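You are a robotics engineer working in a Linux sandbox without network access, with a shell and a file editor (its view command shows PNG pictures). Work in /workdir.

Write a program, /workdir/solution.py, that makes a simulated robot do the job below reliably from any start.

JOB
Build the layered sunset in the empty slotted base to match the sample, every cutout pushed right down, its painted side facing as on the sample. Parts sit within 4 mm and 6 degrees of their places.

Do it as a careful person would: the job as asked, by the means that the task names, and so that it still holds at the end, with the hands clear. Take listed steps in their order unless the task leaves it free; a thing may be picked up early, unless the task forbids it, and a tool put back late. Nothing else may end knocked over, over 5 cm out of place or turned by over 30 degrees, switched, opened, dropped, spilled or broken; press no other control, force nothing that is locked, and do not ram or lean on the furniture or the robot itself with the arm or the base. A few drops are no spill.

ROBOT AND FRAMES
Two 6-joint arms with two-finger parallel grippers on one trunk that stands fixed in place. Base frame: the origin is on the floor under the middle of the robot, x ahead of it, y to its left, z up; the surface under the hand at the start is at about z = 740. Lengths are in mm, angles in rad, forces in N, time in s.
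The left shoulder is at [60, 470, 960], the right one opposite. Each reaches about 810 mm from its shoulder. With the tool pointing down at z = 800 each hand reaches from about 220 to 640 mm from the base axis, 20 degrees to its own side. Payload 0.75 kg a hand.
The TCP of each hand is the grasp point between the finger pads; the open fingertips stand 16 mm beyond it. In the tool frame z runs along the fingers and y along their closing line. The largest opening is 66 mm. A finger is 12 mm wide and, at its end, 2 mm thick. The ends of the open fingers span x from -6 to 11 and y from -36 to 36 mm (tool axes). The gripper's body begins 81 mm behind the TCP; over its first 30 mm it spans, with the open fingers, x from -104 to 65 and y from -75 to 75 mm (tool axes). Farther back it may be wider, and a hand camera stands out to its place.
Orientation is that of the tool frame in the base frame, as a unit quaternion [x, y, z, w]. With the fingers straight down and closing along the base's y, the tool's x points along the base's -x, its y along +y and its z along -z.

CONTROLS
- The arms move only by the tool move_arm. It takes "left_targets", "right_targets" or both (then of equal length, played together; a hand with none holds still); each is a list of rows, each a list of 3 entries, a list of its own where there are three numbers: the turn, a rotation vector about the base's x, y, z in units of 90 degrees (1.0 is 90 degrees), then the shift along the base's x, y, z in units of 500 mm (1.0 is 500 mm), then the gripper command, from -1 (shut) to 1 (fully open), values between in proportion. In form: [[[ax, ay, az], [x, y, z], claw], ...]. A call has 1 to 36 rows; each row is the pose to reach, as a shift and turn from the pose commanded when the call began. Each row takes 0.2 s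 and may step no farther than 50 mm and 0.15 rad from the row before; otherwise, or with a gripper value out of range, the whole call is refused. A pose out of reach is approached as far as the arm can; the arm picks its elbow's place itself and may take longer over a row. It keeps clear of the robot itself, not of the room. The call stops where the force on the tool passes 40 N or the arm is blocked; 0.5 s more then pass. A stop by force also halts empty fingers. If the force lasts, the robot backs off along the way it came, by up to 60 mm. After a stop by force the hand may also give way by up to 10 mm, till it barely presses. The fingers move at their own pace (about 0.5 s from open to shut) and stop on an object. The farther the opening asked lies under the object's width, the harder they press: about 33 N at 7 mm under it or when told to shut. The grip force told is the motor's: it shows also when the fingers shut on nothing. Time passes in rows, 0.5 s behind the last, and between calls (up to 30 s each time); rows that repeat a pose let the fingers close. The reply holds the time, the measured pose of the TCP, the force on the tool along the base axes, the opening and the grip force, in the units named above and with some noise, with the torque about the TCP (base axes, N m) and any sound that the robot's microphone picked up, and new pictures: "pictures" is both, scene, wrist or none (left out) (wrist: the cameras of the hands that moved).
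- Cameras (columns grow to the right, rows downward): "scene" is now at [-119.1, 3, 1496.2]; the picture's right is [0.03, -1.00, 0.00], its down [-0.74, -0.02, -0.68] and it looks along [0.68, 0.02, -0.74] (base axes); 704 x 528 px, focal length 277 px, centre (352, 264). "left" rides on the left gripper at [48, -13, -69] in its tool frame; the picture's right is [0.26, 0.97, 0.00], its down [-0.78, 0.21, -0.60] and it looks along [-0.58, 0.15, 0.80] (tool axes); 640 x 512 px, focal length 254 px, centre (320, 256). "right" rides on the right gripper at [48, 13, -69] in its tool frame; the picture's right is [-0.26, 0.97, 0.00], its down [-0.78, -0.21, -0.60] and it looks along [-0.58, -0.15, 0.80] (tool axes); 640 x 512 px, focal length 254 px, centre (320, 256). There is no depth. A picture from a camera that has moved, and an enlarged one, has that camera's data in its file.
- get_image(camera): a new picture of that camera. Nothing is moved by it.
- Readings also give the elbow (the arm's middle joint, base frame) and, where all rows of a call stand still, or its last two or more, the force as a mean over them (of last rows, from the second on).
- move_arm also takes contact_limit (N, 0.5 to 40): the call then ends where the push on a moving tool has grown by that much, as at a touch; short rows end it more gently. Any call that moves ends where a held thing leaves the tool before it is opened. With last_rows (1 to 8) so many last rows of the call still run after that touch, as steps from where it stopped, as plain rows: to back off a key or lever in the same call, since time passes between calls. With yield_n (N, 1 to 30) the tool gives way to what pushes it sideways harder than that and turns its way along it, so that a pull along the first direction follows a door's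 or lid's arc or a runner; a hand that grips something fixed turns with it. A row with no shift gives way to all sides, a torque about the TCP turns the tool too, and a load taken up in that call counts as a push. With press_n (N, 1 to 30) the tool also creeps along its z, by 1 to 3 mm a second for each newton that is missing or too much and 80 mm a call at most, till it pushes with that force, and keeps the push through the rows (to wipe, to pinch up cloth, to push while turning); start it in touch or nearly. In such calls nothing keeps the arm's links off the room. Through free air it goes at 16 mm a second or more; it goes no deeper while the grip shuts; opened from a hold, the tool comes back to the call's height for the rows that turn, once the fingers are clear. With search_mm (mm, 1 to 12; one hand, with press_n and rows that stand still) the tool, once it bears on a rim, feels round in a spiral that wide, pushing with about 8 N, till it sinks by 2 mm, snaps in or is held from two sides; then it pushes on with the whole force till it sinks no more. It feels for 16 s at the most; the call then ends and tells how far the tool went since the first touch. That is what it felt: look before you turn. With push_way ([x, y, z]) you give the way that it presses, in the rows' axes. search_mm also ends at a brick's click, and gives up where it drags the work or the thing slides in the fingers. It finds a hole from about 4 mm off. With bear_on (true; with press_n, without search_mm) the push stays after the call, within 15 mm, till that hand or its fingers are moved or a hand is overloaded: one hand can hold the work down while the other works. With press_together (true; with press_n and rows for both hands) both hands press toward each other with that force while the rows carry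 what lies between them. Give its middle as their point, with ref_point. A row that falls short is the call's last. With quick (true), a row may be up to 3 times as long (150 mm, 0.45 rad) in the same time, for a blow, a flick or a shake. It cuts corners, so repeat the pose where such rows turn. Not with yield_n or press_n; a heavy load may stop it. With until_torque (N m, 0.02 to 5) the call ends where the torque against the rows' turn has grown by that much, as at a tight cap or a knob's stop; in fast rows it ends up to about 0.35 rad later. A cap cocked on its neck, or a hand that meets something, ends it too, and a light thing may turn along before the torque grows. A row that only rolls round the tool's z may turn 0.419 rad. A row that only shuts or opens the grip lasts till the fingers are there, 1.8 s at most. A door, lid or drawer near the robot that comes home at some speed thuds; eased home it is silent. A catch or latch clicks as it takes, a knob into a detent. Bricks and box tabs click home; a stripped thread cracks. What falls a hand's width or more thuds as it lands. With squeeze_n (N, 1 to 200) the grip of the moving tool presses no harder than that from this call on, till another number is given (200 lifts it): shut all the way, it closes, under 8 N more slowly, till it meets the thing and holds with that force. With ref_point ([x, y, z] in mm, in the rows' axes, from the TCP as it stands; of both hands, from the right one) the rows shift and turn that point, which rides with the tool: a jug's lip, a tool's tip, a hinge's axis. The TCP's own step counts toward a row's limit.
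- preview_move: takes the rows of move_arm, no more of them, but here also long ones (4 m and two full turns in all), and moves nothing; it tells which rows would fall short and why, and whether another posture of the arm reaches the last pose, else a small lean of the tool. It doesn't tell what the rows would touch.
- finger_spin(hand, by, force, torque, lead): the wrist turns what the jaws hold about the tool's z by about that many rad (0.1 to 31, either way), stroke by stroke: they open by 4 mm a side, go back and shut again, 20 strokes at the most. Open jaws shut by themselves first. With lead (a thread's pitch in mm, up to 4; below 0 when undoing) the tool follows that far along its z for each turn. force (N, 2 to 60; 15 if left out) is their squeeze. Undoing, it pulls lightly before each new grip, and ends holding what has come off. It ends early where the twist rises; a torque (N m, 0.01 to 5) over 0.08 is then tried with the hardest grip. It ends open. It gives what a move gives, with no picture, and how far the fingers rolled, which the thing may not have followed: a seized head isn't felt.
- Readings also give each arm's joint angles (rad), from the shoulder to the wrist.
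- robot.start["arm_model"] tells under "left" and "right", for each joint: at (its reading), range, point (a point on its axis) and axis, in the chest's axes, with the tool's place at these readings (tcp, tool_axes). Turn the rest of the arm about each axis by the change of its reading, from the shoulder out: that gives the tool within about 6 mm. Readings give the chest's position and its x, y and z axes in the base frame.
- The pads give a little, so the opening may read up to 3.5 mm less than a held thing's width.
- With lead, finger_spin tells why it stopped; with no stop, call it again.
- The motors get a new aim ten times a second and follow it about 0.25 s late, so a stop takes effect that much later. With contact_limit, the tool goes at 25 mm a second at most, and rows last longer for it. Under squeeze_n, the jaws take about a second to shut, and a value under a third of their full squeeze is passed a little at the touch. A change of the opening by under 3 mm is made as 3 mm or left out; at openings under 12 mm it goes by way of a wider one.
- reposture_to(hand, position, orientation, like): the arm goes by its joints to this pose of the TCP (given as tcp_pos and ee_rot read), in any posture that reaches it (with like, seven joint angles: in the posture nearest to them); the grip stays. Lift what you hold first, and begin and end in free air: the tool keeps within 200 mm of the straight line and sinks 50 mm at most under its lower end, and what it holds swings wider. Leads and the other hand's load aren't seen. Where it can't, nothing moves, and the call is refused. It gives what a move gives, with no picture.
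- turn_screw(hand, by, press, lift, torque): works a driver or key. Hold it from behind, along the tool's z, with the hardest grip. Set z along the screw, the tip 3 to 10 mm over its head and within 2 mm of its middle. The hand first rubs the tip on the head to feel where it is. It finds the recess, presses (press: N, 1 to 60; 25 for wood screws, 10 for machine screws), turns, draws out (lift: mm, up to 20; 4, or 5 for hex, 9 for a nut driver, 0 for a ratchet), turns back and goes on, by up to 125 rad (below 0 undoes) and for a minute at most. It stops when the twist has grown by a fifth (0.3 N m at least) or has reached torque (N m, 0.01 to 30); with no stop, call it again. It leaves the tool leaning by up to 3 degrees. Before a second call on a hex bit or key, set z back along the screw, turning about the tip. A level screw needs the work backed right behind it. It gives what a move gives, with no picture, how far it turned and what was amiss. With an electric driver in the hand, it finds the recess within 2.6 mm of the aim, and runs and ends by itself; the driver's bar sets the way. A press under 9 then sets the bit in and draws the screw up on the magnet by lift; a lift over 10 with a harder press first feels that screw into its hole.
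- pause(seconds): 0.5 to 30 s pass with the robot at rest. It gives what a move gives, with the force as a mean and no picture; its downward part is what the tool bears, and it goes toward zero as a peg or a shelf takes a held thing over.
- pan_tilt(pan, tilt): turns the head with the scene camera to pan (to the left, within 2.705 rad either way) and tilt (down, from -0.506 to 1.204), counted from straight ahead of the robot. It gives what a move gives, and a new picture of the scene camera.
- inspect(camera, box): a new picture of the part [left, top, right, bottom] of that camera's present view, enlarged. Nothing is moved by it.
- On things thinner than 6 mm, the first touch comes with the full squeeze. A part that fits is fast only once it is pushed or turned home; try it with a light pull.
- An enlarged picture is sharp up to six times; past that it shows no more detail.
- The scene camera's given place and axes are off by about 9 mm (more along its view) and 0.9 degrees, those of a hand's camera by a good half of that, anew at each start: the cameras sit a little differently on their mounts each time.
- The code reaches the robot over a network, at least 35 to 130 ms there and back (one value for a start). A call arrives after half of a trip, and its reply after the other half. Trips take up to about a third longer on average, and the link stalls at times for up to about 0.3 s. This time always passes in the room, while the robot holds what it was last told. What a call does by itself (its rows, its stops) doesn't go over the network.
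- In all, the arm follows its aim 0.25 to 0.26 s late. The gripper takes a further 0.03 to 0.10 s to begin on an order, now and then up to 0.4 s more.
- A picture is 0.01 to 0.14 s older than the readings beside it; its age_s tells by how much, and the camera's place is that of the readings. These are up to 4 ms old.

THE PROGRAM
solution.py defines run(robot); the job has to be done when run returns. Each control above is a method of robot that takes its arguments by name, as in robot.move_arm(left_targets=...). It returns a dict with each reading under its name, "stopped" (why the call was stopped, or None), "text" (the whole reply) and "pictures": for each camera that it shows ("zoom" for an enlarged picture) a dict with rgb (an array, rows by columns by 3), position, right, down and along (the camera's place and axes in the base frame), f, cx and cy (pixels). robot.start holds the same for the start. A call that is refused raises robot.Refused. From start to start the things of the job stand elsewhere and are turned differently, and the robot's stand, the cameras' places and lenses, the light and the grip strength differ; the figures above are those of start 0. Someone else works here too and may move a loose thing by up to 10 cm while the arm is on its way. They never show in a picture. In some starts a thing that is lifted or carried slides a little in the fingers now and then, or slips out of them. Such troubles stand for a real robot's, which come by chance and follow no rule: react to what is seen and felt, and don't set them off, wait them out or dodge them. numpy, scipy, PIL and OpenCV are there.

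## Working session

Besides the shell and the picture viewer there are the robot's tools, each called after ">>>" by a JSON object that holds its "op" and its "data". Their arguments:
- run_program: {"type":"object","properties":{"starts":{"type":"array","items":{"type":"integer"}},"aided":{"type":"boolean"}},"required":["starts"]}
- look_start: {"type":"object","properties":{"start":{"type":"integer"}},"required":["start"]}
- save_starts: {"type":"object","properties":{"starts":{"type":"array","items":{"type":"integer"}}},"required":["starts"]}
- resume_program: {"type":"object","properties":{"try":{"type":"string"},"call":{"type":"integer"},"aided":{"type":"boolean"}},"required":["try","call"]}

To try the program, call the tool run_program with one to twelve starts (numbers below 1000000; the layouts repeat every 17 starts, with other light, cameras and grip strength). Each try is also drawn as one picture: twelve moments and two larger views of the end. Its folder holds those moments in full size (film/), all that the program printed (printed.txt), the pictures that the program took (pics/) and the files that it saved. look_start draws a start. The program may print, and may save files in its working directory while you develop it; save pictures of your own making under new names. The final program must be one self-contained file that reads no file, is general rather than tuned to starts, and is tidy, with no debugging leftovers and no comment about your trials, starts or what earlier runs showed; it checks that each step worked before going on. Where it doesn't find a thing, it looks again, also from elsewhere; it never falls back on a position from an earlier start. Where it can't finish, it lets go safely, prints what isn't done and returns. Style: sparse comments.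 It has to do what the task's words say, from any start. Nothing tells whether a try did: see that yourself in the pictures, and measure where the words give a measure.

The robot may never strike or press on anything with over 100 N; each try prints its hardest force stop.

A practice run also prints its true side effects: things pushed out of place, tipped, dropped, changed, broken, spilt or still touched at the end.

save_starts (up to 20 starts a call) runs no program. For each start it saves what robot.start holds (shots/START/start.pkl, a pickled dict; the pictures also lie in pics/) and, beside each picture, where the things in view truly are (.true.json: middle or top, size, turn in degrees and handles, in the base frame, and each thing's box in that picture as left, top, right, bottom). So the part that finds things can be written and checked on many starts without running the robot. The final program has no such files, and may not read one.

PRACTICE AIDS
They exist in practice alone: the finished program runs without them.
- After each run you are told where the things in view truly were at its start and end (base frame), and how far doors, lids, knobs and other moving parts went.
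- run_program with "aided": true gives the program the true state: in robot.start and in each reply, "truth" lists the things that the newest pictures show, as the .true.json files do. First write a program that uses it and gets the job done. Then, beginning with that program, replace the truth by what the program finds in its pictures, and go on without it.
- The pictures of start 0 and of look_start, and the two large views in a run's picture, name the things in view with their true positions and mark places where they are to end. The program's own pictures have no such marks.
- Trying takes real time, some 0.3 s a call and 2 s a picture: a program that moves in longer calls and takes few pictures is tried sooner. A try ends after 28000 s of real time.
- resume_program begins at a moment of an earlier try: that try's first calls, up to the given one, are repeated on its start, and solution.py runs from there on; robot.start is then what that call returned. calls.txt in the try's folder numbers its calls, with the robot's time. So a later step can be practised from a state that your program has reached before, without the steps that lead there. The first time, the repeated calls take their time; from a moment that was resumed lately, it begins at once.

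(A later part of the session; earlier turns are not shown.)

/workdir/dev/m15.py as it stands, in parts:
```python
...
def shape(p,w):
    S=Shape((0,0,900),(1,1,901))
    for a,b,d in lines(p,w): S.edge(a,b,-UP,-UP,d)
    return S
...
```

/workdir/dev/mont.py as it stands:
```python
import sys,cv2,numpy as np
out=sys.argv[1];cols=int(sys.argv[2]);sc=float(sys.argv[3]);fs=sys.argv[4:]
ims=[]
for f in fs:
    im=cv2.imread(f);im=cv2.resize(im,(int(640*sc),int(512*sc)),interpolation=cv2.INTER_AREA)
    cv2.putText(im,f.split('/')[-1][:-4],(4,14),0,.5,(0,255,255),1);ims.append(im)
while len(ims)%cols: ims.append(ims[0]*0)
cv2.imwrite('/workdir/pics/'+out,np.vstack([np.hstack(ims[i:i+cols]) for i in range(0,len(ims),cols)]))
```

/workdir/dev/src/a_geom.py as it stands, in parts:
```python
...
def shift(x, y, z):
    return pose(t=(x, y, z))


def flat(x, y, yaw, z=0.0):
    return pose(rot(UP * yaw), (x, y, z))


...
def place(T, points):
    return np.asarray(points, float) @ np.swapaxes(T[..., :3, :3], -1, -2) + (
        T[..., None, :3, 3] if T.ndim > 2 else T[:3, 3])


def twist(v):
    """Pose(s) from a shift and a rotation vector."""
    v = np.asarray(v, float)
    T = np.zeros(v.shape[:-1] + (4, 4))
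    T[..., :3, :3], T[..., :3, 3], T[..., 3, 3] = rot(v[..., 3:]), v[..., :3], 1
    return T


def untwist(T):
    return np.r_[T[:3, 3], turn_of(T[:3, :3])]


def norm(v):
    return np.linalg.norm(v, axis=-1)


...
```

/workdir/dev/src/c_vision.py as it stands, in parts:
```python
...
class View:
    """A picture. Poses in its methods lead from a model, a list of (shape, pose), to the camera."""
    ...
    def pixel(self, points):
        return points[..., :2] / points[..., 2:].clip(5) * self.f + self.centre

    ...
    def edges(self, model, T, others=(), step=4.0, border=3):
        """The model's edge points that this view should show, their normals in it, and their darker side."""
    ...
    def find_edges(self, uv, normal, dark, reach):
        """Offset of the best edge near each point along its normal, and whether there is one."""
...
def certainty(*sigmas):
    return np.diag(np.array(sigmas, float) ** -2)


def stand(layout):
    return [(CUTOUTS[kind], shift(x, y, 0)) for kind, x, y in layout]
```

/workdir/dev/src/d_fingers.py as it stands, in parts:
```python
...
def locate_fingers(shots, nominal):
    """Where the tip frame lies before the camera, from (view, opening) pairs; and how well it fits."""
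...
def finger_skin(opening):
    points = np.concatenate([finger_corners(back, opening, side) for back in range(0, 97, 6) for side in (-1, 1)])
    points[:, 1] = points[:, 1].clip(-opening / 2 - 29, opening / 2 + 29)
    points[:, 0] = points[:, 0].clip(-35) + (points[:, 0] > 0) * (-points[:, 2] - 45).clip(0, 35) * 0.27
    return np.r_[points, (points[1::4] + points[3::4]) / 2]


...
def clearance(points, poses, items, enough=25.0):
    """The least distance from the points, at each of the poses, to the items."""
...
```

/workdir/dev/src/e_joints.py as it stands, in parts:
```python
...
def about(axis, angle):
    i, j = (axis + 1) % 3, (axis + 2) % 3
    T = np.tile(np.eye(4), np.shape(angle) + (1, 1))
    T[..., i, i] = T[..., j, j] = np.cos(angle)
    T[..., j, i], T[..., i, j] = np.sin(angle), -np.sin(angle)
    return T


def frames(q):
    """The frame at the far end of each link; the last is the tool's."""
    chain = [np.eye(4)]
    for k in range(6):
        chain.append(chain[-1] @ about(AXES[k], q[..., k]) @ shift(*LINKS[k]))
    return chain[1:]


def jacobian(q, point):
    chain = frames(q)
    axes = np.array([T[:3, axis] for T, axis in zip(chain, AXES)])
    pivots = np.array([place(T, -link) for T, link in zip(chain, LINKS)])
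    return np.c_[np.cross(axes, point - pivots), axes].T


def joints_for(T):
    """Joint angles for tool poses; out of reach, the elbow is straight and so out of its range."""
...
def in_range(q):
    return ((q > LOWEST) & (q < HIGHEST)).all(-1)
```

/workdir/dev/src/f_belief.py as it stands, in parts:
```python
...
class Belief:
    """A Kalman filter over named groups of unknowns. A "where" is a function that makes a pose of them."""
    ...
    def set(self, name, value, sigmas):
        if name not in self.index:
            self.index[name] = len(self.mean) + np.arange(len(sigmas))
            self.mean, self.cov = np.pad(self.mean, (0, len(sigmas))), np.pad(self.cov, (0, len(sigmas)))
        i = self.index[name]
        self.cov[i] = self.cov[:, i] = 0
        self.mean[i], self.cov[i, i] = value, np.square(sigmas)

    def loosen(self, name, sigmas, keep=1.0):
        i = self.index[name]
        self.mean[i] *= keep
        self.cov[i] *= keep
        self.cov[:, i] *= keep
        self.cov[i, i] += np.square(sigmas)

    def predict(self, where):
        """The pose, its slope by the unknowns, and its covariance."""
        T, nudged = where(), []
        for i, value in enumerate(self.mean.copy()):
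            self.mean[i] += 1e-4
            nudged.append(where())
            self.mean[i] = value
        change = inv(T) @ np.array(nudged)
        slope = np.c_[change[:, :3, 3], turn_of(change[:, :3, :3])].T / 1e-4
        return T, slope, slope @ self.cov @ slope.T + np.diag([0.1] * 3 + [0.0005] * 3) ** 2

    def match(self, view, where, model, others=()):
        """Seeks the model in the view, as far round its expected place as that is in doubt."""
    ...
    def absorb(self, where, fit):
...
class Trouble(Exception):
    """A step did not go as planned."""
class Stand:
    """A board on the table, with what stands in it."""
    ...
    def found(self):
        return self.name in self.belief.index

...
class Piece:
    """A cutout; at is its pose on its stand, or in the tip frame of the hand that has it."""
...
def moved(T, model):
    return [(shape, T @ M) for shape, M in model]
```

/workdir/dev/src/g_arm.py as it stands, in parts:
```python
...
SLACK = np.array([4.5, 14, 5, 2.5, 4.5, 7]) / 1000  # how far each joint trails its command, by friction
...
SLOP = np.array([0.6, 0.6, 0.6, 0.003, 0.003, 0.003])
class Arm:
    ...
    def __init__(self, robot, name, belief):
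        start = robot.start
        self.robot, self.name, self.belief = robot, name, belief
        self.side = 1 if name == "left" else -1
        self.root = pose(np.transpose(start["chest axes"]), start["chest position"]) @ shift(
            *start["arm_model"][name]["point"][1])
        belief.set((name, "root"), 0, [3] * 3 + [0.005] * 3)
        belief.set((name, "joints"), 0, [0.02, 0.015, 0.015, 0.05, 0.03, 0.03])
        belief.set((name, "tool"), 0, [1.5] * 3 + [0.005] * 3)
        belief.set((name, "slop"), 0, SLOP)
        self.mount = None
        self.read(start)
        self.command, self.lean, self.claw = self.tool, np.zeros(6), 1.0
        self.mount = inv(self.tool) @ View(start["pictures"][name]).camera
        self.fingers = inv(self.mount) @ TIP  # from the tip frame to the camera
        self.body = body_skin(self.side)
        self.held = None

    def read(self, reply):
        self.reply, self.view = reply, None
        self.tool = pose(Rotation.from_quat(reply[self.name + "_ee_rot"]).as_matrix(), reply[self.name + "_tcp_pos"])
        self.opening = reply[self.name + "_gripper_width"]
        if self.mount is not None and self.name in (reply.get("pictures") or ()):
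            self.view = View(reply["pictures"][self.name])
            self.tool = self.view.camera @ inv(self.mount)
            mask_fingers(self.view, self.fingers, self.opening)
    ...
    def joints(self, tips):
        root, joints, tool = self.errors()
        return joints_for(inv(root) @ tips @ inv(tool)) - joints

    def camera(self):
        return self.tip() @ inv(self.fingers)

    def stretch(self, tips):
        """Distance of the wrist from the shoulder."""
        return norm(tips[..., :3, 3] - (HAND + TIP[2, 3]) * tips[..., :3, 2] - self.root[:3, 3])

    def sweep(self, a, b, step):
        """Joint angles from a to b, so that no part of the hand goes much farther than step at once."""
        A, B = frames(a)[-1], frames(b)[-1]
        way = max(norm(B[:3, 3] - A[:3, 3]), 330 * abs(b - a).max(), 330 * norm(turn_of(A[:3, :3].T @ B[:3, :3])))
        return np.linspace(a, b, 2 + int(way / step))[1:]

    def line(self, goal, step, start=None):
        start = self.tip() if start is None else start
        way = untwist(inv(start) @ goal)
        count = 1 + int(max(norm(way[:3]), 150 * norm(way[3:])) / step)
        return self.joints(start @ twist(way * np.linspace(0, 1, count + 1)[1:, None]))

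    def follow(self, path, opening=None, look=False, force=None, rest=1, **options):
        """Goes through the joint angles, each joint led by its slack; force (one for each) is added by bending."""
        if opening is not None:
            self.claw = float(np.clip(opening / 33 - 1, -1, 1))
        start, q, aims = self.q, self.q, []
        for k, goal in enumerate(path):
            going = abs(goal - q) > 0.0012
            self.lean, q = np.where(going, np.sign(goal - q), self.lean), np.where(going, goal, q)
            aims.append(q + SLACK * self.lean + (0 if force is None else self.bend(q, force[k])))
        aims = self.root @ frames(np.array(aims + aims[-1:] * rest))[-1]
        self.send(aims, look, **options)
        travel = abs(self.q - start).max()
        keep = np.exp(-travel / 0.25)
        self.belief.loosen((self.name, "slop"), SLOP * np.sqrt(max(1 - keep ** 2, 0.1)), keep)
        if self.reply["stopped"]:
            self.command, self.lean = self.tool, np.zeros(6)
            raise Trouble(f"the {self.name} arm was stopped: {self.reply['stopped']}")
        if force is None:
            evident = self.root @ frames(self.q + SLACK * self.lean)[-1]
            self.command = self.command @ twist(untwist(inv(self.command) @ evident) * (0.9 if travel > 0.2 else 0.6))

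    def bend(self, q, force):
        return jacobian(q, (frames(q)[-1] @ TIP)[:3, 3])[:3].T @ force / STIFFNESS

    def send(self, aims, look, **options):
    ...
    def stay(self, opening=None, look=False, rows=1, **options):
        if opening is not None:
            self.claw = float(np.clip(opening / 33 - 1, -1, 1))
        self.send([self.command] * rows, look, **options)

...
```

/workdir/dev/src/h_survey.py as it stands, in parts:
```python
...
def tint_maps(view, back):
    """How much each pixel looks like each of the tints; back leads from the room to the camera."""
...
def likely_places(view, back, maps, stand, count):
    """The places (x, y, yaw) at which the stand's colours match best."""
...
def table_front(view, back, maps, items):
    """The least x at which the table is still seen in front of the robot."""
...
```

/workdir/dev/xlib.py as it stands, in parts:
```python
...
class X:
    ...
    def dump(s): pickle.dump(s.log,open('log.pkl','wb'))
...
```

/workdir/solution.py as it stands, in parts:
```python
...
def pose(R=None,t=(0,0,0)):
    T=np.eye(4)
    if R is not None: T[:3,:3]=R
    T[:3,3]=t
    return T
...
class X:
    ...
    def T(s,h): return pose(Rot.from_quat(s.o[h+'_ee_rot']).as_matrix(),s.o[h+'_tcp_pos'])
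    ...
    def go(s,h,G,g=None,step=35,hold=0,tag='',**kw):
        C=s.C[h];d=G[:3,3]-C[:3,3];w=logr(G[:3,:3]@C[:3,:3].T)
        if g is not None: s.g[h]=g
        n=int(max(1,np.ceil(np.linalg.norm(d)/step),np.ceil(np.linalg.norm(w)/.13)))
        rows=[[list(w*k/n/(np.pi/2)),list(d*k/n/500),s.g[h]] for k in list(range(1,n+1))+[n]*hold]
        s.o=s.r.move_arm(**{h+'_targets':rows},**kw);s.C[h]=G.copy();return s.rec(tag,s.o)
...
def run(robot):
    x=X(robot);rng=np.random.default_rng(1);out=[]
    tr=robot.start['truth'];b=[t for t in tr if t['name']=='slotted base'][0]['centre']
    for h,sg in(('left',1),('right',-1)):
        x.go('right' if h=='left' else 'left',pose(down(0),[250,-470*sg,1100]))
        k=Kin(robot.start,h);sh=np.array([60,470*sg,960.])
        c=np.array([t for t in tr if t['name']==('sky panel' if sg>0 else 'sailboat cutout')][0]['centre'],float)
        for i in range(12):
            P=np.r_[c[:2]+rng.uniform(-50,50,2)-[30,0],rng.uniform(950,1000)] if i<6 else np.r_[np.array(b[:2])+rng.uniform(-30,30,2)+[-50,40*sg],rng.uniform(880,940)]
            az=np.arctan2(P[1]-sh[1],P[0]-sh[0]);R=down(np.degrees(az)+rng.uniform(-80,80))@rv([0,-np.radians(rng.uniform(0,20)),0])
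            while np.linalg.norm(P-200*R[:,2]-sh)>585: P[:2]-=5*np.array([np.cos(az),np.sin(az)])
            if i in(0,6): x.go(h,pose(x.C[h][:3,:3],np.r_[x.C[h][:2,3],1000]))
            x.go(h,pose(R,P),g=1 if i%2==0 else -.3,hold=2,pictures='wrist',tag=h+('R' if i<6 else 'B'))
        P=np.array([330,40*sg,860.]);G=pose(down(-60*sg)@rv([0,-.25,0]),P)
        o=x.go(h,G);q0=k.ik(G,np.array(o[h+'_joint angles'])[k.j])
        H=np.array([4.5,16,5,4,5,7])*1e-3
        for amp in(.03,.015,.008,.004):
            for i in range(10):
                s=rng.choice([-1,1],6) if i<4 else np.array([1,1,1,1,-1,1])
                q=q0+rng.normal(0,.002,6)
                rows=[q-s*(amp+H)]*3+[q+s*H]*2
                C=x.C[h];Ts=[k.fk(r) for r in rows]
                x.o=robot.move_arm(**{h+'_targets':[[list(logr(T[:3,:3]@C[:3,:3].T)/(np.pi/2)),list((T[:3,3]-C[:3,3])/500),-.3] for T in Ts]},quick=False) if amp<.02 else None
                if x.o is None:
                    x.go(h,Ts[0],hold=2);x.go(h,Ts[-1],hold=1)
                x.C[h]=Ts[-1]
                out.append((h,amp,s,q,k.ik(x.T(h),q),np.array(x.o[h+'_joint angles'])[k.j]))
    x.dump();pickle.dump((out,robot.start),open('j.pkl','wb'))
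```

```bash
cd /workdir/dev; cat > src/i_plan.py <<'EOF'
# ---------------------------------------------------------------- choosing grasps and ways

OPEN = 17.0  # the opening with which the fingers come and go
HIGH = 930.0  # above everything that stands in a block
FARTHEST = 598.0
LIFTS = np.array([shift(0, 0, z) for z in (0, 12, 24, 38)])


def strain(stretch):
    return np.where(stretch < FARTHEST, ((stretch - 490).clip(0) / 50) ** 2, np.inf)


def crowding(room):
    return (9 / room) ** 2 if room > 2.5 else np.inf


def toward(arm, point, tilt, roll=0.0):
    """A tip pose at the point, with the hand and its camera leaning to the arm's shoulder."""
    x, y = point[:2] - arm.root[:2, 3]
    return flat(*point[:2], np.arctan2(y, x), point[2]) @ about(1, np.pi - tilt) @ about(2, roll)


class Grasps:
    """The ways in which one arm can take a piece out of its block. holds are tip poses on the piece."""

    def __init__(self, arm, piece, items):
        self.arm, self.piece, self.items, self.checked = arm, piece, items, {}
        options = list(itertools.product(piece.shape.grips, (0, np.pi), range(3, 40, 7), (0, -5, 5)))
        holds = np.array([shift(x, 0, z) @ about(0, lean * DEG) @ about(2, flip) @ about(1, np.pi - tilt * DEG)
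                          for (x, z), flip, tilt, lean in options])
        costs = np.array([(x / 60) ** 2 + (tilt / 28) ** 2 + 3 * (lean != 0) for (x, z), _, tilt, lean in options])
        costs += strain(arm.stretch(piece.pose() @ LIFTS[-1] @ holds))
        good = np.isfinite(costs) & in_range(arm.joints(piece.pose() @ holds))
        self.holds, self.costs = holds[good], costs[good]
        self.skin = np.r_[arm.body, finger_skin(OPEN)]

    def bounds(self, goals):
        """For each pose of the piece in the base and each hold, the cost if nothing is in the way."""
        wrists = place(LIFTS[-1] @ self.holds, [(0, 0, -HAND - TIP[2, 3])])[:, 0]
        return self.costs + strain(norm(place(goals, wrists) - self.arm.root[:3, 3]))

    def crowd(self, k, at, items):
        return crowding(self.arm.room(self.arm.joints(at @ LIFTS @ self.holds[k]), self.skin, items).min())

    def best(self, goal, items):
        bounds, least, choice = self.bounds(goal), np.inf, None
        for k in np.argsort(bounds):
            if bounds[k] + 0.26 >= least:
                break
            if k not in self.checked:
                own = clearance(self.arm.body, self.holds[k][None], [(self.piece.shape, SAME)])[0]
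                self.checked[k] = self.crowd(k, self.piece.pose(), self.items) if own > 5 else np.inf
            cost = bounds[k] + self.checked[k]
            if cost < least:
                cost += self.crowd(k, goal, items)
            if cost < least:
                least, choice = cost, self.holds[k]
        return least, choice


def exits(arm, T, skin, items):
    """Ways up and back from a tip pose, as (cost, joint angles at their corners); the cheapest ends high."""
    column = np.array([shift(0, 0, z) @ T for z in range(0, 260, 10)])
    q = arm.joints(column)
    room = arm.room(q, skin, items)
    usable = np.cumprod(in_range(q) & (room >= min(room[0], 4) - 3)) > 0
    usable[0] = True
    lowest = place(T, skin)[:, 2].min()
    top = min(usable.sum() - 1, max(0, int((HIGH - lowest) / 10) + 1))
    inward = (arm.root[:3, 3] - T[:3, 3]) * [1, 1, 0]
    ways = []
    for k in sorted({top, top * 3 // 4, top // 2, top // 4}):
        for up, back in ((0, 0), (25, 35), (60, 70), (110, 130), (0, 70)):
            end = shift(*(inward / norm(inward) * back + UP * up)) @ column[k]
            if back and not in_range(arm.joints(end)):
                continue
            cost = max(0, HIGH - lowest - 10 * k - up) + 0.15 * (up + back) + 0.3 * max(0, arm.stretch(end) - 570)
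            ways.append((cost, list(q[1:k + 1]) + [arm.joints(end)] * (back > 0), q[k], arm.joints(end)))
    return sorted(ways, key=lambda way: way[0])


def route(arm, goal, opening, items):
    """Joint angles up from where the arm is, over to above the goal, and down to it."""
    skin, known = arm.skin(opening), {}

    def room(a, b):
        key = a.tobytes() + b.tobytes()
        if key not in known:
            known[key] = arm.room(np.r_[[a], arm.sweep(a, b, 14)], skin, items).min()
        return known[key]

    pairs = itertools.product(exits(arm, arm.tip(), skin, items), exits(arm, goal, skin, items))
    best, most = None, 3.0
    for out, back in sorted(pairs, key=lambda pair: pair[0][0] + pair[1][0])[:150]:
        least = min(room(*out[2:]), room(*back[2:]))
        if least > most:
            least = min(least, room(out[3], back[3]))
        if least > most:
            best, most = (out, back), least
        if most > 16:
            break
    if best is None:
        raise Trouble(f"the {arm.name} arm has no clear way")
    (_, rise, corner, high), (_, fall, turn, above) = best
    over = [q for q in rise if q is not high and not np.array_equal(q, high)] + [corner]
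    over += [*arm.sweep(corner, high, 25), *arm.sweep(high, above, 40)]
    down = [*arm.sweep(above, turn, 25), turn] + [q for q in fall[::-1] if not np.array_equal(q, above)]
    return over, down + [arm.joints(goal)]
EOF
python3 - <<'EOF'
s=open('/workdir/dev/src/i_plan.py').read()
s=s.replace('''    """Ways up and back from a tip pose, as (cost, joint angles at their corners); the cheapest ends high."""''','''    """Ways from a tip pose, straight up and then back: (cost, joint angles on the way up, those at the end)."""''')
s=s.replace("ways.append((cost, list(q[1:k + 1]) + [arm.joints(end)] * (back > 0), q[k], arm.joints(end)))","ways.append((cost, q[:k + 1], arm.joints(end)))")
a=s.index("    pairs = itertools")
s=s[:a]+'''    pairs = itertools.product(exits(arm, arm.tip(), skin, items), exits(arm, goal, skin, items))
    best, most = None, 3.0
    for (_, rise, high), (_, fall, above) in sorted(pairs, key=lambda pair: pair[0][0] + pair[1][0])[:150]:
        least = min(room(rise[-1], high), room(fall[-1], above))
        if least > most:
            least = min(least, room(high, above))
        if least > most:
            best, most = (rise, high, above, fall), least
        if most > 16:
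            break
    if best is None:
        raise Trouble(f"the {arm.name} arm has no clear way")
    rise, high, above, fall = best
    return ([*rise[1:4], *rise[5::2], rise[-1], *arm.sweep(rise[-1], high, 25), *arm.sweep(high, above, 40)],
            [*arm.sweep(above, fall[-1], 25), *fall[::2][::-1]])
'''
open('/workdir/dev/src/i_plan.py','w').write(s)
EOF
cat > src/j_job.py <<'EOF'
# ---------------------------------------------------------------- the job

GOOD = 0.6  # the share of a model's edges that a true match shows at least


class Job:
    def __init__(self, robot):
        self.robot, self.belief = robot, Belief()
        self.belief.set("scene", 0, [8, 8, 14, 0.014, 0.014, 0.014])
        self.arms = [Arm(robot, name, self.belief) for name in ("left", "right")]
        self.base = Stand("base", BASE, self.belief)
        self.blocks = [Stand(f"block {k + 1}", board, self.belief) for k, board in enumerate(BLOCKS)]
        self.sample = Stand("sample", PLINTH, self.belief, moved(shift(0, 0, 24), [(BASE, SAME)] + stand(DESIGN)))
        self.stands = [self.base, *self.blocks, self.sample]
        self.pieces = [Piece(kind, block, shift(x, y, 0)) for block, rack in zip(self.blocks, RACKS) for kind, x, y in rack]
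        self.slots = [(kind, shift(x, y, 0)) for kind, x, y in DESIGN]
        self.front = 0.0

    def items(self, without=()):
        return [(PLATE, SAME)] + [item for s in self.stands if s not in without for item in s.items(without)]

    # ---- looking

    def survey(self):
        """Finds every stand with the scene camera."""
        for arm in self.arms:
            self.park(arm)
        view = View(self.robot.pan_tilt(pan=0, tilt=0.85)["pictures"]["scene"])

        def back():
            return inv(view.camera @ twist(self.belief["scene"]))

        maps = tint_maps(view, back())
        for s in self.stands:
            def where():
                return back() @ s.pose()

            def attempt(spot):
                self.belief.set(s.name, spot, [12, 12, 0.07])
                return self.belief.match(view, where, s.model(), moved(inv(s.pose()), self.items([s]))), spot

            fit, spot = max(map(attempt, likely_places(view, back(), maps, s, 4)), key=lambda a: a[0].score)
            fit, spot = max((fit, spot), attempt(spot + np.pi * UP), key=lambda a: a[0].score)
            self.belief.set(s.name, spot, [12, 12, 0.07])
            self.belief.absorb(where, fit)
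        self.front = table_front(view, back(), maps, self.items())

    def sight(self, arm, s, without=()):
        """Corrects what is known by the arm's newest picture of a stand; False if too little of it is in view."""
        def where():
            return inv(arm.camera()) @ s.pose()

        others = self.items([s]) + ([(arm.held.shape, arm.tip() @ arm.held.at)] if arm.held else [])
        others = moved(inv(s.pose()), others)
        if len(arm.view.edges(s.model(without), where(), others)[0]) < 60:
            return False
        fit = self.belief.match(arm.view, where, s.model(without), others)
        if fit.share < GOOD:
            raise Trouble(f"the {s.name} is not where it was")
        self.belief.absorb(where, fit)
        return True

    def sight_piece(self, arm, piece, T, sigmas):
        """The fit of a piece expected at T in the tip frame, given there as well."""
        prior = arm.fingers @ T
        others = moved(inv(arm.tip() @ T), self.items([piece]))
        moves = np.random.default_rng(0).normal(size=(3000, 6)) * sigmas
        fit = arm.view.search([(piece.shape, SAME)], prior, certainty(*sigmas), moves, others, 2, 2)
        fit.T = inv(arm.fingers) @ fit.T
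        return fit

    def sight_held(self, arm):
        """Finds how the held piece lies in the fingers."""
        piece = arm.held
        grip = inv(piece.at)[:3, 3]
        model = [(piece.shape, shift(*-grip))]
        prior = arm.fingers @ piece.at @ shift(*grip)
        sigmas = np.array([1.5, 0.4, 1.5, 0.03, 0.03, 0.015])
        moves = np.random.default_rng(0).normal(size=(2000, 6)) * sigmas
        others = moved(inv(arm.tip() @ piece.at @ shift(*grip)), self.items())
        fit = arm.view.search(model, prior, certainty(*sigmas), moves, others, 2, 2)
        if fit.share > 0.5:
            piece.at = inv(arm.fingers) @ fit.T @ shift(*-grip)
        return fit

    def calibrate(self, arm):
        """Shows the arm's camera its own fingers, and the stands from a few postures."""
        block = min(self.blocks, key=lambda s: norm(s.pose()[:3, 3] - arm.root[:3, 3]))
        shots, nominal = [], arm.fingers
        for s, roll, opening in ((self.base, 0.7, 66), (self.base, -0.7, 24), (block, -0.7, 40), (block, 0.7, OPEN)):
            point = np.r_[s.pose()[:2, 3], HIGH + 25]
            inward = (arm.root[:3, 3] - point) * [1, 1, 0]
            for back in range(60, 400, 20):
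                goal = toward(arm, point + inward / norm(inward) * back, 0.25, roll)
                if arm.stretch(goal) < 550 and arm.room(arm.joints(goal[None]), arm.skin(66), self.items())[0] > 24:
                    break
            self.travel(arm, goal, opening, look=True)
            shots.append((View(arm.reply["pictures"][arm.name]), arm.opening))
            fit = locate_fingers(shots, nominal)
            if fit.share > 0.5:
                arm.fingers = fit.T
            arm.read(arm.reply)
            self.sight(arm, s)

    # ---- moving

    def travel(self, arm, goal, opening=None, check=None, look=False):
        over, down = route(arm, goal, opening or arm.opening, self.items())
        if check:
            arm.follow(over, opening, look=True)
            self.sight(arm, check)
            over = []
        arm.follow(over + down, opening, look=look)

    def park(self, arm):
        goal = shift(250, 470 * arm.side, 1090) @ about(1, np.pi)
        if norm(arm.tip()[:3, 3] - goal[:3, 3]) > 50:
            self.travel(arm, goal)

    def fetch(self, arm, piece, hold):
        block = piece.stand
        above = shift(0, 0, piece.shape.high[2] - hold[2, 3] + 6)
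        for lift in np.linspace(1, 0.3, 6):
            start = shift(0, 0, above[2, 3] * lift)
            if in_range(arm.joints(piece.pose() @ start @ hold)):
                break
        self.travel(arm, piece.pose() @ start @ hold, OPEN, check=block, look=True)
        self.sight(arm, block)
        arm.go(piece.pose() @ hold, 10, look=True)
        self.sight(arm, block)
        for _ in range(3):
            miss = untwist(inv(piece.pose() @ hold) @ arm.tip())
            if abs(miss[1]) < 1.2 and norm(miss[:3]) < 3:
                break
            arm.go(piece.pose() @ hold, 10)
        arm.stay(0, look=True, rows=3)
        self.sight(arm, block, [piece])
        if not 3 < arm.opening < 8:
            raise Trouble(f"the fingers shut on {arm.opening} mm, not on the {piece.kind}")
        at = inv(arm.tip()) @ piece.pose()
        piece.put(None, at)
        arm.held = piece
        self.sight_held(arm)
        arm.go(shift(0, 0, 22) @ arm.tip(), 4)

    def insert(self, arm, slot):
        piece = arm.held

        def aim(height):
            return self.base.pose() @ slot @ shift(0, 0, height) @ inv(piece.at)

        def look():
            self.sight(arm, self.base)
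            self.sight_held(arm)
            return untwist(shift(0, 0, TAB_DEPTH) @ inv(self.base.pose() @ slot) @ arm.tip() @ piece.at @ shift(0, 0, -TAB_DEPTH))

        self.travel(arm, aim(TAB_DEPTH + 18), check=self.base, look=True)
        look()
        for attempt in range(8):
            arm.go(aim(TAB_DEPTH + 4), 5, look=True)
            miss = look()
            arm.follow(arm.line(aim(TAB_DEPTH - 7), 2.5), look=True, force=np.zeros((99, 3)))
            miss = look()
            if miss[2] < TAB_DEPTH - 3:
                break
        else:
            raise Trouble("no way in")
        path = arm.line(aim(0), 3)
        arm.follow([*path, path[-1], path[-1]], look=True, force=np.outer([0] * len(path) + [3, 6], -UP))
        miss = look()
        arm.follow([arm.q], force=np.zeros((1, 3)))
        arm.stay(OPEN, rows=2)
        arm.held = None
        piece.put(self.base, slot)
        arm.go(shift(0, 0, 25) @ arm.tip(), 8, look=True)
        self.sight(arm, self.base)
        self.sight_piece(arm, piece, inv(arm.tip()) @ piece.pose(), np.array([1, 0.5, 3, 0.03, 0.03, 0.02]))

    def build(self):
        self.survey()
        for arm in self.arms:
            self.calibrate(arm)
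            self.park(arm)
        for kind, slot in self.slots:
            options = []
            for arm, piece in itertools.product(self.arms, self.pieces):
                if piece.kind == kind and piece.stand is not self.base:
                    items = self.items([piece])
                    options.append((*Grasps(arm, piece, items).best(self.base.pose() @ slot, items), arm, piece))
            cost, hold, arm, piece = min(options, key=lambda o: o[0])
            if hold is None:
                print("out of reach:", kind)
                continue
            self.park(self.arms[arm is self.arms[0]])
            self.fetch(arm, piece, hold)
            self.insert(arm, slot)
        for arm in self.arms:
            self.park(arm)


def run(robot):
    try:
        Job(robot).build()
    except Trouble as trouble:
        print("Not done:", trouble)
EOF
cat > dbg.py <<'EOF'


# ======== DEV HOOKS
import pickle,sys,time
np.set_printoptions(suppress=True,linewidth=200,precision=1)
_L=open('log.txt','w');_N=[0];_T0=time.process_time()
def log(*a): print(*a,file=_L,flush=True)
def u6(T):
    v=untwist(T);v[3:]/=DEG;return v
def _ov(v,model,T,others=(),img=None,col=(0,255,0)):
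    im=cv2.resize(v.rgb,None,fx=1,fy=1) if img is None else img
    P,n,d=v.edges(model,T,others,4)
    if len(P)==0: return im
    uv=v.pixel(place(T,P));off,found,st=v.find_edges(uv,n,d,1.5)
    for (a,b),ok in zip(uv,found&(abs(off)<.8)): cv2.circle(im,(int(a+.5),int(b+.5)),0,col if ok else (255,0,255),-1)
    return im
_search=View.search;_last=[None]
def search(v,model,prior,info,moves,others=(),*a):
    f=_search(v,model,prior,info,moves,others,*a);_last[0]=(f,u6(inv(prior)@f.T),len(moves))
    if v.f!=277 and len(v.rgb)!=528:
        if not hasattr(v,'im'): v.im=v.rgb.copy();v.n=_N[0]
        _ov(v,model,f.T,others,v.im,(0,255,0) if len(model)>1 or isinstance(model[0][0],Board) else (0,255,255));cv2.imwrite('o%03d.jpg'%v.n,v.im[:,:,::-1].clip(0,255).astype(np.uint8),[1,95])
    return f
View.search=search
def _wrap(cls,name,after=None,before=None):
    f=getattr(cls,name)
    def g(*a,**k):
        if before: before(*a,**k)
        r=None
        try:
            r=f(*a,**k);return r
        finally:
            if after: after(r,*a,**k)
    setattr(cls,name,g)
def _fit():
    if _last[0] is None: return 'none'
    f,d,n=_last[0];_last[0]=None;return '%.2f n%d %s'%(f.share,f.count,d)
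_wrap(Job,'sight',lambda r,j,arm,s,*a:log('   #%d sight'%_N[0],s.name,_fit()))
def _held(r,j,arm):
    p=arm.held;s=''
    if getattr(j,'_slot',None) is not None: s=u6(shift(0,0,14)@inv(j.base.pose()@j._slot)@arm.tip()@p.at@shift(0,0,-14))
    log('   #%d held'%_N[0],_fit(),'TAB',s,'w',arm.opening,'F',arm.reply[arm.name+'_force'])
_wrap(Job,'sight_held',_held)
_wrap(Job,'sight_piece',lambda r,j,arm,p,*a:log('   #%d piece'%_N[0],p.kind,_fit()))
def _fetch(j,arm,p,hold):
    j._slot=None;log('FETCH',p.kind,arm.name,'hold',hold[:3,3],'z',hold[:3,2].round(2).tolist(),'D %.0f'%arm.stretch(p.pose()@hold),'cpu %.0f'%(time.process_time()-_T0))
_wrap(Job,'fetch',before=_fetch)
def _ins(j,arm,slot):
    j._slot=slot;log(' INSERT D %.0f'%arm.stretch(j.base.pose()@slot@inv(arm.held.at)))
_wrap(Job,'insert',before=_ins)
_wrap(Job,'survey',lambda r,j:log('SURVEY',[(s.name,j.belief[s.name]/[1,1,DEG]) for s in j.stands if s.found()],j.front))
def _fol(r,arm,path,*a,**k):
    log('  #%d %s n%d miss'%(_N[0],arm.name[0],len(path)),(arm.tip()[:3,3]-arm.tip(np.array(path[-1]))[:3,3]),((arm.q-path[-1])*1e3).round().astype(int),arm.lean.astype(int),arm.reply['stopped'] or '')
_wrap(Arm,'follow',_fol)
class _Robot:
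    def __init__(s,r): s._r=r;s.start=r.start;s.Refused=r.Refused
    def __getattr__(s,n):
        def g(**k):
            _N[0]+=1;o=getattr(s._r,n)(**k)
            if 'microphone' in o['text'] or 'sound' in o['text'].lower(): log('   SOUND',[l for l in o['text'].split('\n') if 'sound' in l.lower() or 'microphone' in l])
            return o
        return g
_run=run
def run(robot):
    _run(_Robot(robot));print('calls',_N[0],'cpu %.0f'%(time.process_time()-_T0))
EOF
cat > build.sh <<'EOF'
#!/bin/bash
# build.sh [extra dev files]: concatenates src into solution.py
cd /workdir/dev; python3 - "$@" <<'PY'
import sys,glob
parts=[open(f).read().strip('\n') for f in sorted(glob.glob('src/*.py'))]+[open(f).read().strip('\n') for f in sys.argv[1:]]
open('/workdir/solution.py','w').write('\n\n\n'.join(parts)+'\n')
PY
python3 -m py_compile /workdir/solution.py && wc -l /workdir/solution.py
EOF
chmod +x build.sh; ./build.sh dbg.py
```

```text
1231 /workdir/solution.py
```

>>> {"op": "run_program", "data": {"starts": [4], "aided": true}}

```text
start 4: the program ran to its end; ended at 46 s after 10 calls; force stops 0; side effects: none; picture: runs/015_start4/film.png
truly, at the start (base frame, mm): slotted base middle [336.0, 46.0, 752.0], turned -179.0 degrees; sky panel middle [479.0, 273.0, 828.0], turned -107.0 degrees; lighthouse cutout middle [455.0, 381.0, 793.0], turned -107.0 degrees; cloud cutout middle [430.0, 299.0, 804.0], turned -107.0 degrees; tall pine cutout middle [401.0, 209.0, 791.0], turned -107.0 degrees; hill cutout middle [391.0, 359.0, 773.0], turned -107.0 degrees; short pine cutout middle [350.0, 230.0, 779.0], turned -107.0 degrees; mountain cutout middle [422.0, -211.0, 788.0], turned -73.0 degrees; sun cutout middle [343.0, -141.0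, 804.0], turned -73.0 degrees; sailboat cutout middle [369.0, -227.0, 788.0], turned -73.0 degrees; cloud cutout middle [396.0, -313.0, 804.0], turned -73.0 degrees; wave cutout middle [317.0, -243.0, 763.0], turned -73.0 degrees; drying block middle [427.0, 290.0, 750.0], turned -107.0 degrees; drying block middle [369.0, -227.0, 750.0], turned -73.0 degrees; glued sunset sample middle [639.0, -31.0, 862.0], turned -92.0 degrees
truly, at the end (base frame, mm): slotted base middle [336.0, 46.0, 752.0], turned -179.0 degrees; sky panel middle [479.0, 273.0, 828.0], turned -107.0 degrees; lighthouse cutout middle [455.0, 381.0, 793.0], turned -107.0 degrees; cloud cutout middle [430.0, 299.0, 804.0], turned -107.0 degrees; tall pine cutout middle [401.0, 209.0, 791.0], turned -107.0 degrees; hill cutout middle [391.0, 359.0, 773.0], turned -107.0 degrees; short pine cutout middle [350.0, 230.0, 779.0], turned -107.0 degrees; mountain cutout middle [422.0, -211.0, 788.0], turned -73.0 degrees; sun cutout middle [343.0, -141.0, 804.0], turned -73.0 degrees; sailboat cutout middle [369.0, -227.0, 788.0], turned -73.0 degrees; cloud cutout middle [396.0, -313.0, 804.0], turned -73.0 degrees; wave cutout middle [317.0, -243.0, 763.0], turned -73.0 degrees; drying block middle [369.0, -227.0, 750.0], turned -73.0 degrees; glued sunset sample middle [639.0, -31.0, 862.0], turned -92.0 degrees; drying block middle [427.0, 290.0, 750.0], turned -107.0 degrees
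Not done: the base is not where it was
calls 10 cpu 10
```

```bash
cd /workdir; wc -l dev/src/*; cd runs/015_start4; cat log.txt; ls . pics; python3 ../../dev/mont.py t.png 3 0.8 o*.jpg
```

```text
   81 dev/src/a_geom.py
  184 dev/src/b_things.py
  159 dev/src/c_vision.py
   87 dev/src/d_fingers.py
   46 dev/src/e_joints.py
  104 dev/src/f_belief.py
  127 dev/src/g_arm.py
   49 dev/src/h_survey.py
  106 dev/src/i_plan.py
  205 dev/src/j_job.py
 1148 total
  #1 l n10 miss [-1.5 -1.4  4.8] [  2 -10 -10  -8   8   6] [ 1 -1  1  0  1  1] 
  #2 r n15 miss [-1.7  0.7  9.1] [-19  -3 -29  21  26 -14] [-1 -1  1  0  1 -1] 
SURVEY [('base', array([ 345.9,   69.4, -177.5])), ('block 1', array([ 430.2,  316.1, -106.2])), ('block 2', array([ 384.6, -203.1,  -71.6])), ('sample', array([652.2,  -1.2, -89.9]))] 232
  #4 l n18 miss [-0.9  5.1 -9.4] [ 10  12  11 -11   5  17] [-1  1 -1  1 -1  1] 
   #4 sight base 0.96 n351 [19.9 27.   1.6  2.5 -3.7  3.1]
  #5 l n17 miss [ 1.3  0.1 -1.5] [-15  24 -33  42  42 -50] [-1  1 -1 -1  1 -1] 
   #5 sight base 0.90 n272 [ 1.9  2.   0.3  0.3 -0.  -0. ]
  #6 l n10 miss [ 2.1 -2.5  9.1] [ -6 -16 -11   3   3   0] [ 1 -1  1 -1 -1  1] 
   #6 sight block 1 0.90 n708 [ 3.1 -1.6 -0.2 -0.1 -0.2  0.1]
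  #7 l n16 miss [-3.5  1.4 -5.5] [  9  14   0 -18  17  15] [-1  1  1  1  1  1] 
   #7 sight block 1 0.90 n717 [ 0.5 -0.6 -0.2  0.1 -0.2 -0.1]
  #8 l n13 miss [ 1.8 -1.5  6.5] [-28  -1 -22  19   7 -23] [ 1 -1 -1  1  1 -1] 
  #9 r n17 miss [ -1.9  -2.9 -13.9] [ 3 17 14 -7 -2  5] [ 1  1 -1 -1 -1  1] 
   #9 sight base 1.00 n343 [  7.6   4.8 -12.8  -0.7  -0.8  -1.8]
  #10 r n16 miss [-3.5  1.   1.3] [-10  15 -32  44  41 -34] [ 1 -1  1  1 -1 -1] 
   #10 sight base 0.23 n91 [-2.3 -4.4  2.6 -0.   0.1  0.2]
.:
calls.txt
film
film.png
log.txt
o004.jpg
o005.jpg
o006.jpg
o007.jpg
o009.jpg
o010.jpg
pics
printed.txt
solution.py

pics:
000_left.json
000_left.png
000_right.json
000_right.png
000_scene.json
000_scene.png
004_scene.json
004_scene.png
005_left.json
005_left.png
007_left.json
007_left.png
009_left.json
009_left.png
010_left.json
010_left.png
013_right.json
013_right.png
015_right.json
015_right.png
```

View /workdir/pics/t.png

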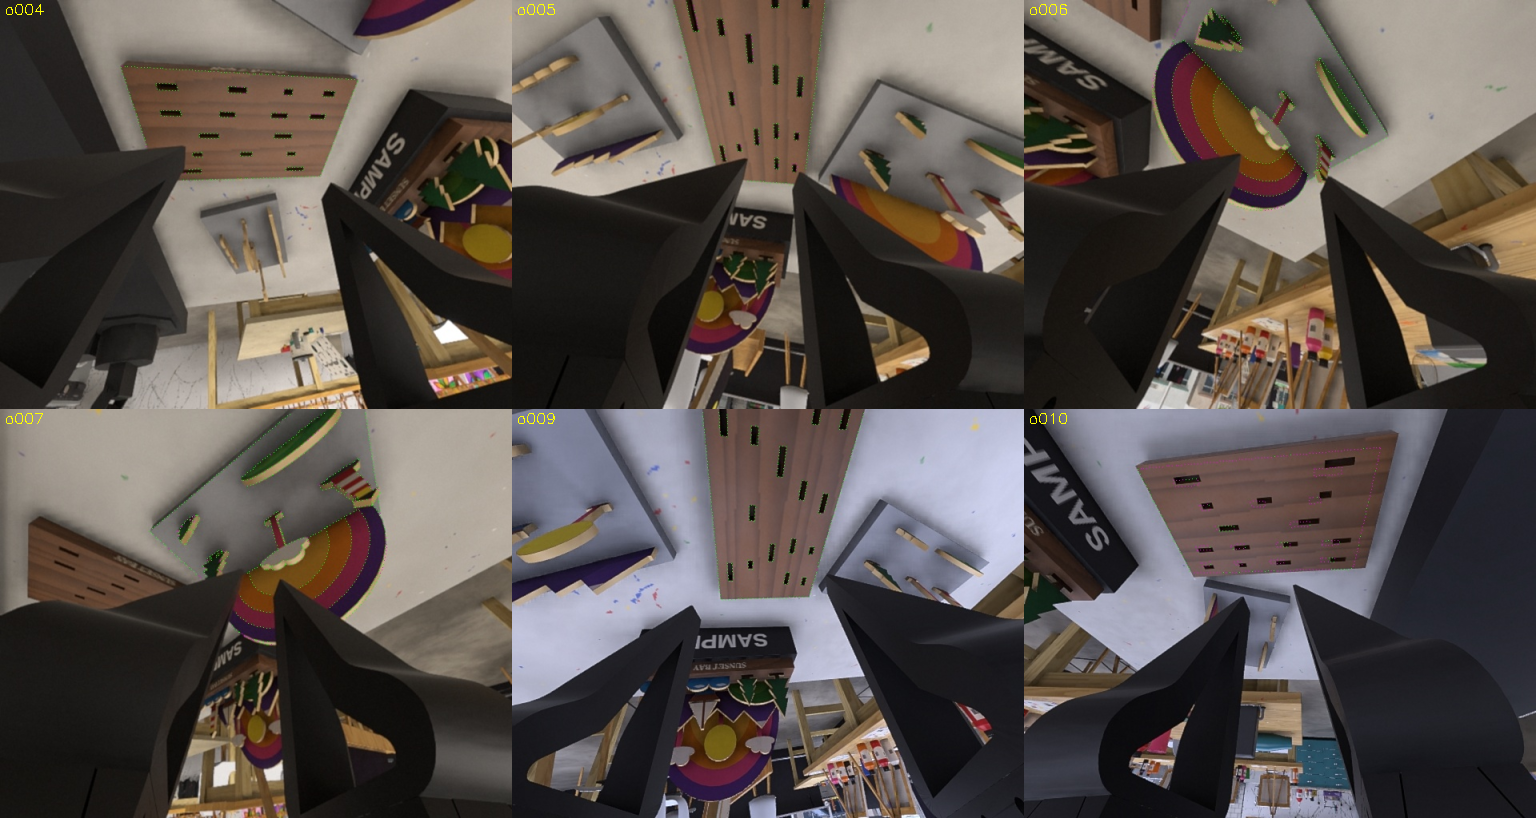

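```bash
cd /workdir/dev; python3 - <<'EOF'
s=open('src/f_belief.py').read()
s=s.replace('''    def predict(self, where):''','''    def learn(self, slope, value, sigmas):
        """Takes in a measurement that is linear in the unknowns."""
        gain = self.cov @ slope.T @ np.linalg.inv(slope @ self.cov @ slope.T + np.diag(np.square(sigmas)))
        self.mean = self.mean + gain @ (value - slope @ self.mean)
        self.cov = self.cov - gain @ slope @ self.cov
        self.cov = (self.cov + self.cov.T) / 2

    def predict(self, where):''')
open('src/f_belief.py','w').write(s)
s=open('src/g_arm.py').read()
s=s.replace('''        self.held = None

    def read''','''        self.held = None
        self.lead = Belief()  # by how much the joints' commands have to lead them
        self.lead.set("origin", 0, [5] * 3 + [0.015] * 3)
        self.lead.set("sag", 0, [0.02] * 6)
        self.lead.set("slack", SLACK, 0.3 * SLACK)
        self.lead.set("steady", 0, [0.005] * 6)
        self.lead.set("passing", 0, [0.004] * 6)

    def read''')
a=s.index("    def follow(");b=s.index("    def bend(")
s=s[:a]+'''    def lead_slope(self, q):
        T = frames(q)[-1]
        J = jacobian(q, T[:3, 3])
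        origin = np.linalg.inv(J)
        origin[:, 3:] = origin[:, 3:] @ T[:3, :3]
        return np.c_[origin, np.diag(J[2] / 400), np.diag(self.lean), np.eye(6), np.eye(6)]

    def follow(self, path, opening=None, look=False, force=None, rest=1, **options):
        """Goes through the joint angles; force (one for each step) is what the tip is to push with."""
        if opening is not None:
            self.claw = float(np.clip(opening / 33 - 1, -1, 1))
        start, q, aims = self.q, self.q, []
        for k, goal in enumerate(path):
            going = abs(goal - q) > 0.0012
            self.lean, q = np.where(going, np.sign(goal - q), self.lean), np.where(going, goal, q)
            aims.append(q + self.lead_slope(q) @ self.lead.mean + (0 if force is None else self.bend(q, force[k])))
        self.send(self.root @ frames(np.array(aims + aims[-1:] * rest))[-1], look, **options)
        keep = np.exp(-abs(self.q - start).max() / 0.25)
        fresh = np.sqrt(max(1 - keep ** 2, 0.1))
        self.belief.loosen((self.name, "slop"), SLOP * fresh, keep)
        self.lead.loosen("passing", [0.004 * fresh] * 6, keep)
        if force is None:
            self.lead.learn(self.lead_slope(self.q), aims[-1] - self.q, [0.002] * 6)

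'''+s[b:]
s=s.replace('''            if self.reply["stopped"]:
                break
''','''            if self.reply["stopped"]:
                self.command, self.lean = self.tool, np.zeros(6)
                self.lead.set("origin", 0, [5] * 3 + [0.015] * 3)
                raise Trouble(f"the {self.name} arm was stopped: {self.reply['stopped']}")
''')
open('src/g_arm.py','w').write(s)
s=open('src/j_job.py').read()
a=s.index("        shots, nominal = [], arm.fingers");b=s.index("    # ---- moving")
s=s[:a]+'''        for k, (s, roll) in enumerate(((self.base, 0.7), (self.base, -0.7), (block, -0.7), (block, 0.7))):
            point = np.r_[s.pose()[:2, 3], HIGH + 25]
            inward = (arm.root[:3, 3] - point) * [1, 1, 0]
            for back in range(60, 400, 20):
                goal = toward(arm, point + inward / norm(inward) * back, 0.25, roll)
                if arm.stretch(goal) < 550 and arm.room(arm.joints(goal[None]), arm.skin(66), self.items())[0] > 24:
                    break
            self.travel(arm, goal, look=True)
            if k == 0:
                shots = []
                for opening in (40, OPEN, None):
                    shots.append((View(arm.reply["pictures"][arm.name]), arm.opening))
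                    if opening:
                        arm.stay(opening, look=True, rows=2)
                arm.fingers = locate_fingers(shots, arm.fingers).T
                arm.read(arm.reply)
            self.sight(arm, s)

'''+s[b:]
open('src/j_job.py','w').write(s)
s=open('dbg.py').read()
s=s.replace("def _fol(r,arm,path,*a,**k):\n","_D=[]\ndef _fol(r,arm,path,*a,**k):\n    _D.append((arm.name,np.array(path),joints_for(inv(arm.root)@arm.command),arm.q,arm.lean.copy(),k.get('force') is not None,arm.held and arm.held.kind));pickle.dump(_D,open('moves.pkl','wb'))\n")
s=s.replace("class _Robot:","_lf=locate_fingers\ndef locate_fingers(shots,nom):\n    f=_lf(shots,nom);log('FINGERS %.2f'%f.share,u6(inv(nom)@f.T));return f\nclass _Robot:")
open('dbg.py','w').write(s)
EOF
./build.sh dbg.py
```

```text
1256 /workdir/solution.py
```

>>> {"op": "run_program", "data": {"starts": [4], "aided": true}}

```text
start 4: the program ran to its end; ended at 224 s after 83 calls; force stops 0; side effects: bay peaks is still touched; picture: runs/016_start4/film.png
truly, at the start (base frame, mm): slotted base middle [336.0, 46.0, 752.0], turned -179.0 degrees; sky panel middle [479.0, 273.0, 828.0], turned -107.0 degrees; lighthouse cutout middle [455.0, 381.0, 793.0], turned -107.0 degrees; cloud cutout middle [430.0, 299.0, 804.0], turned -107.0 degrees; tall pine cutout middle [401.0, 209.0, 791.0], turned -107.0 degrees; hill cutout middle [391.0, 359.0, 773.0], turned -107.0 degrees; short pine cutout middle [350.0, 230.0, 779.0], turned -107.0 degrees; mountain cutout middle [422.0, -211.0, 788.0], turned -73.0 degrees; sun cutout middle [343.0, -141.0, 804.0], turned -73.0 degrees; sailboat cutout middle [369.0, -227.0, 788.0], turned -73.0 degrees; cloud cutout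 middle [396.0, -313.0, 804.0], turned -73.0 degrees; wave cutout middle [317.0, -243.0, 763.0], turned -73.0 degrees; drying block middle [427.0, 290.0, 750.0], turned -107.0 degrees; drying block middle [369.0, -227.0, 750.0], turned -73.0 degrees; glued sunset sample middle [639.0, -31.0, 862.0], turned -92.0 degrees
truly, at the end (base frame, mm): slotted base middle [336.0, 46.0, 752.0], turned -179.0 degrees; sky panel middle [478.0, 274.0, 828.0], turned -108.0 degrees; lighthouse cutout middle [455.0, 381.0, 793.0], turned -108.0 degrees; cloud cutout middle [429.0, 300.0, 804.0], turned -108.0 degrees; tall pine cutout middle [400.0, 209.0, 791.0], turned -107.0 degrees; hill cutout middle [402.0, 75.0, 777.0], turned -179.0 degrees; short pine cutout middle [382.0, 102.0, 783.0], turned -179.0 degrees; mountain cutout middle [338.0, 48.0, 806.0], turned -178.0 degrees; sun cutout middle [342.0, -141.0, 804.0], turned -73.0 degrees; sailboat cutout middle [368.0, -228.0, 788.0], turned -73.0 degrees; wave cutout middle [284.0, 101.0, 767.0], turned -179.0 degrees; drying block middle [426.0, 290.0, 750.0], turned -108.0 degrees; drying block middle [368.0, -228.0, 750.0], turned -73.0 degrees; glued sunset sample middle [639.0, -31.0, 862.0], turned -92.0 degrees
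Not done: no way in
calls 83 cpu 28
```

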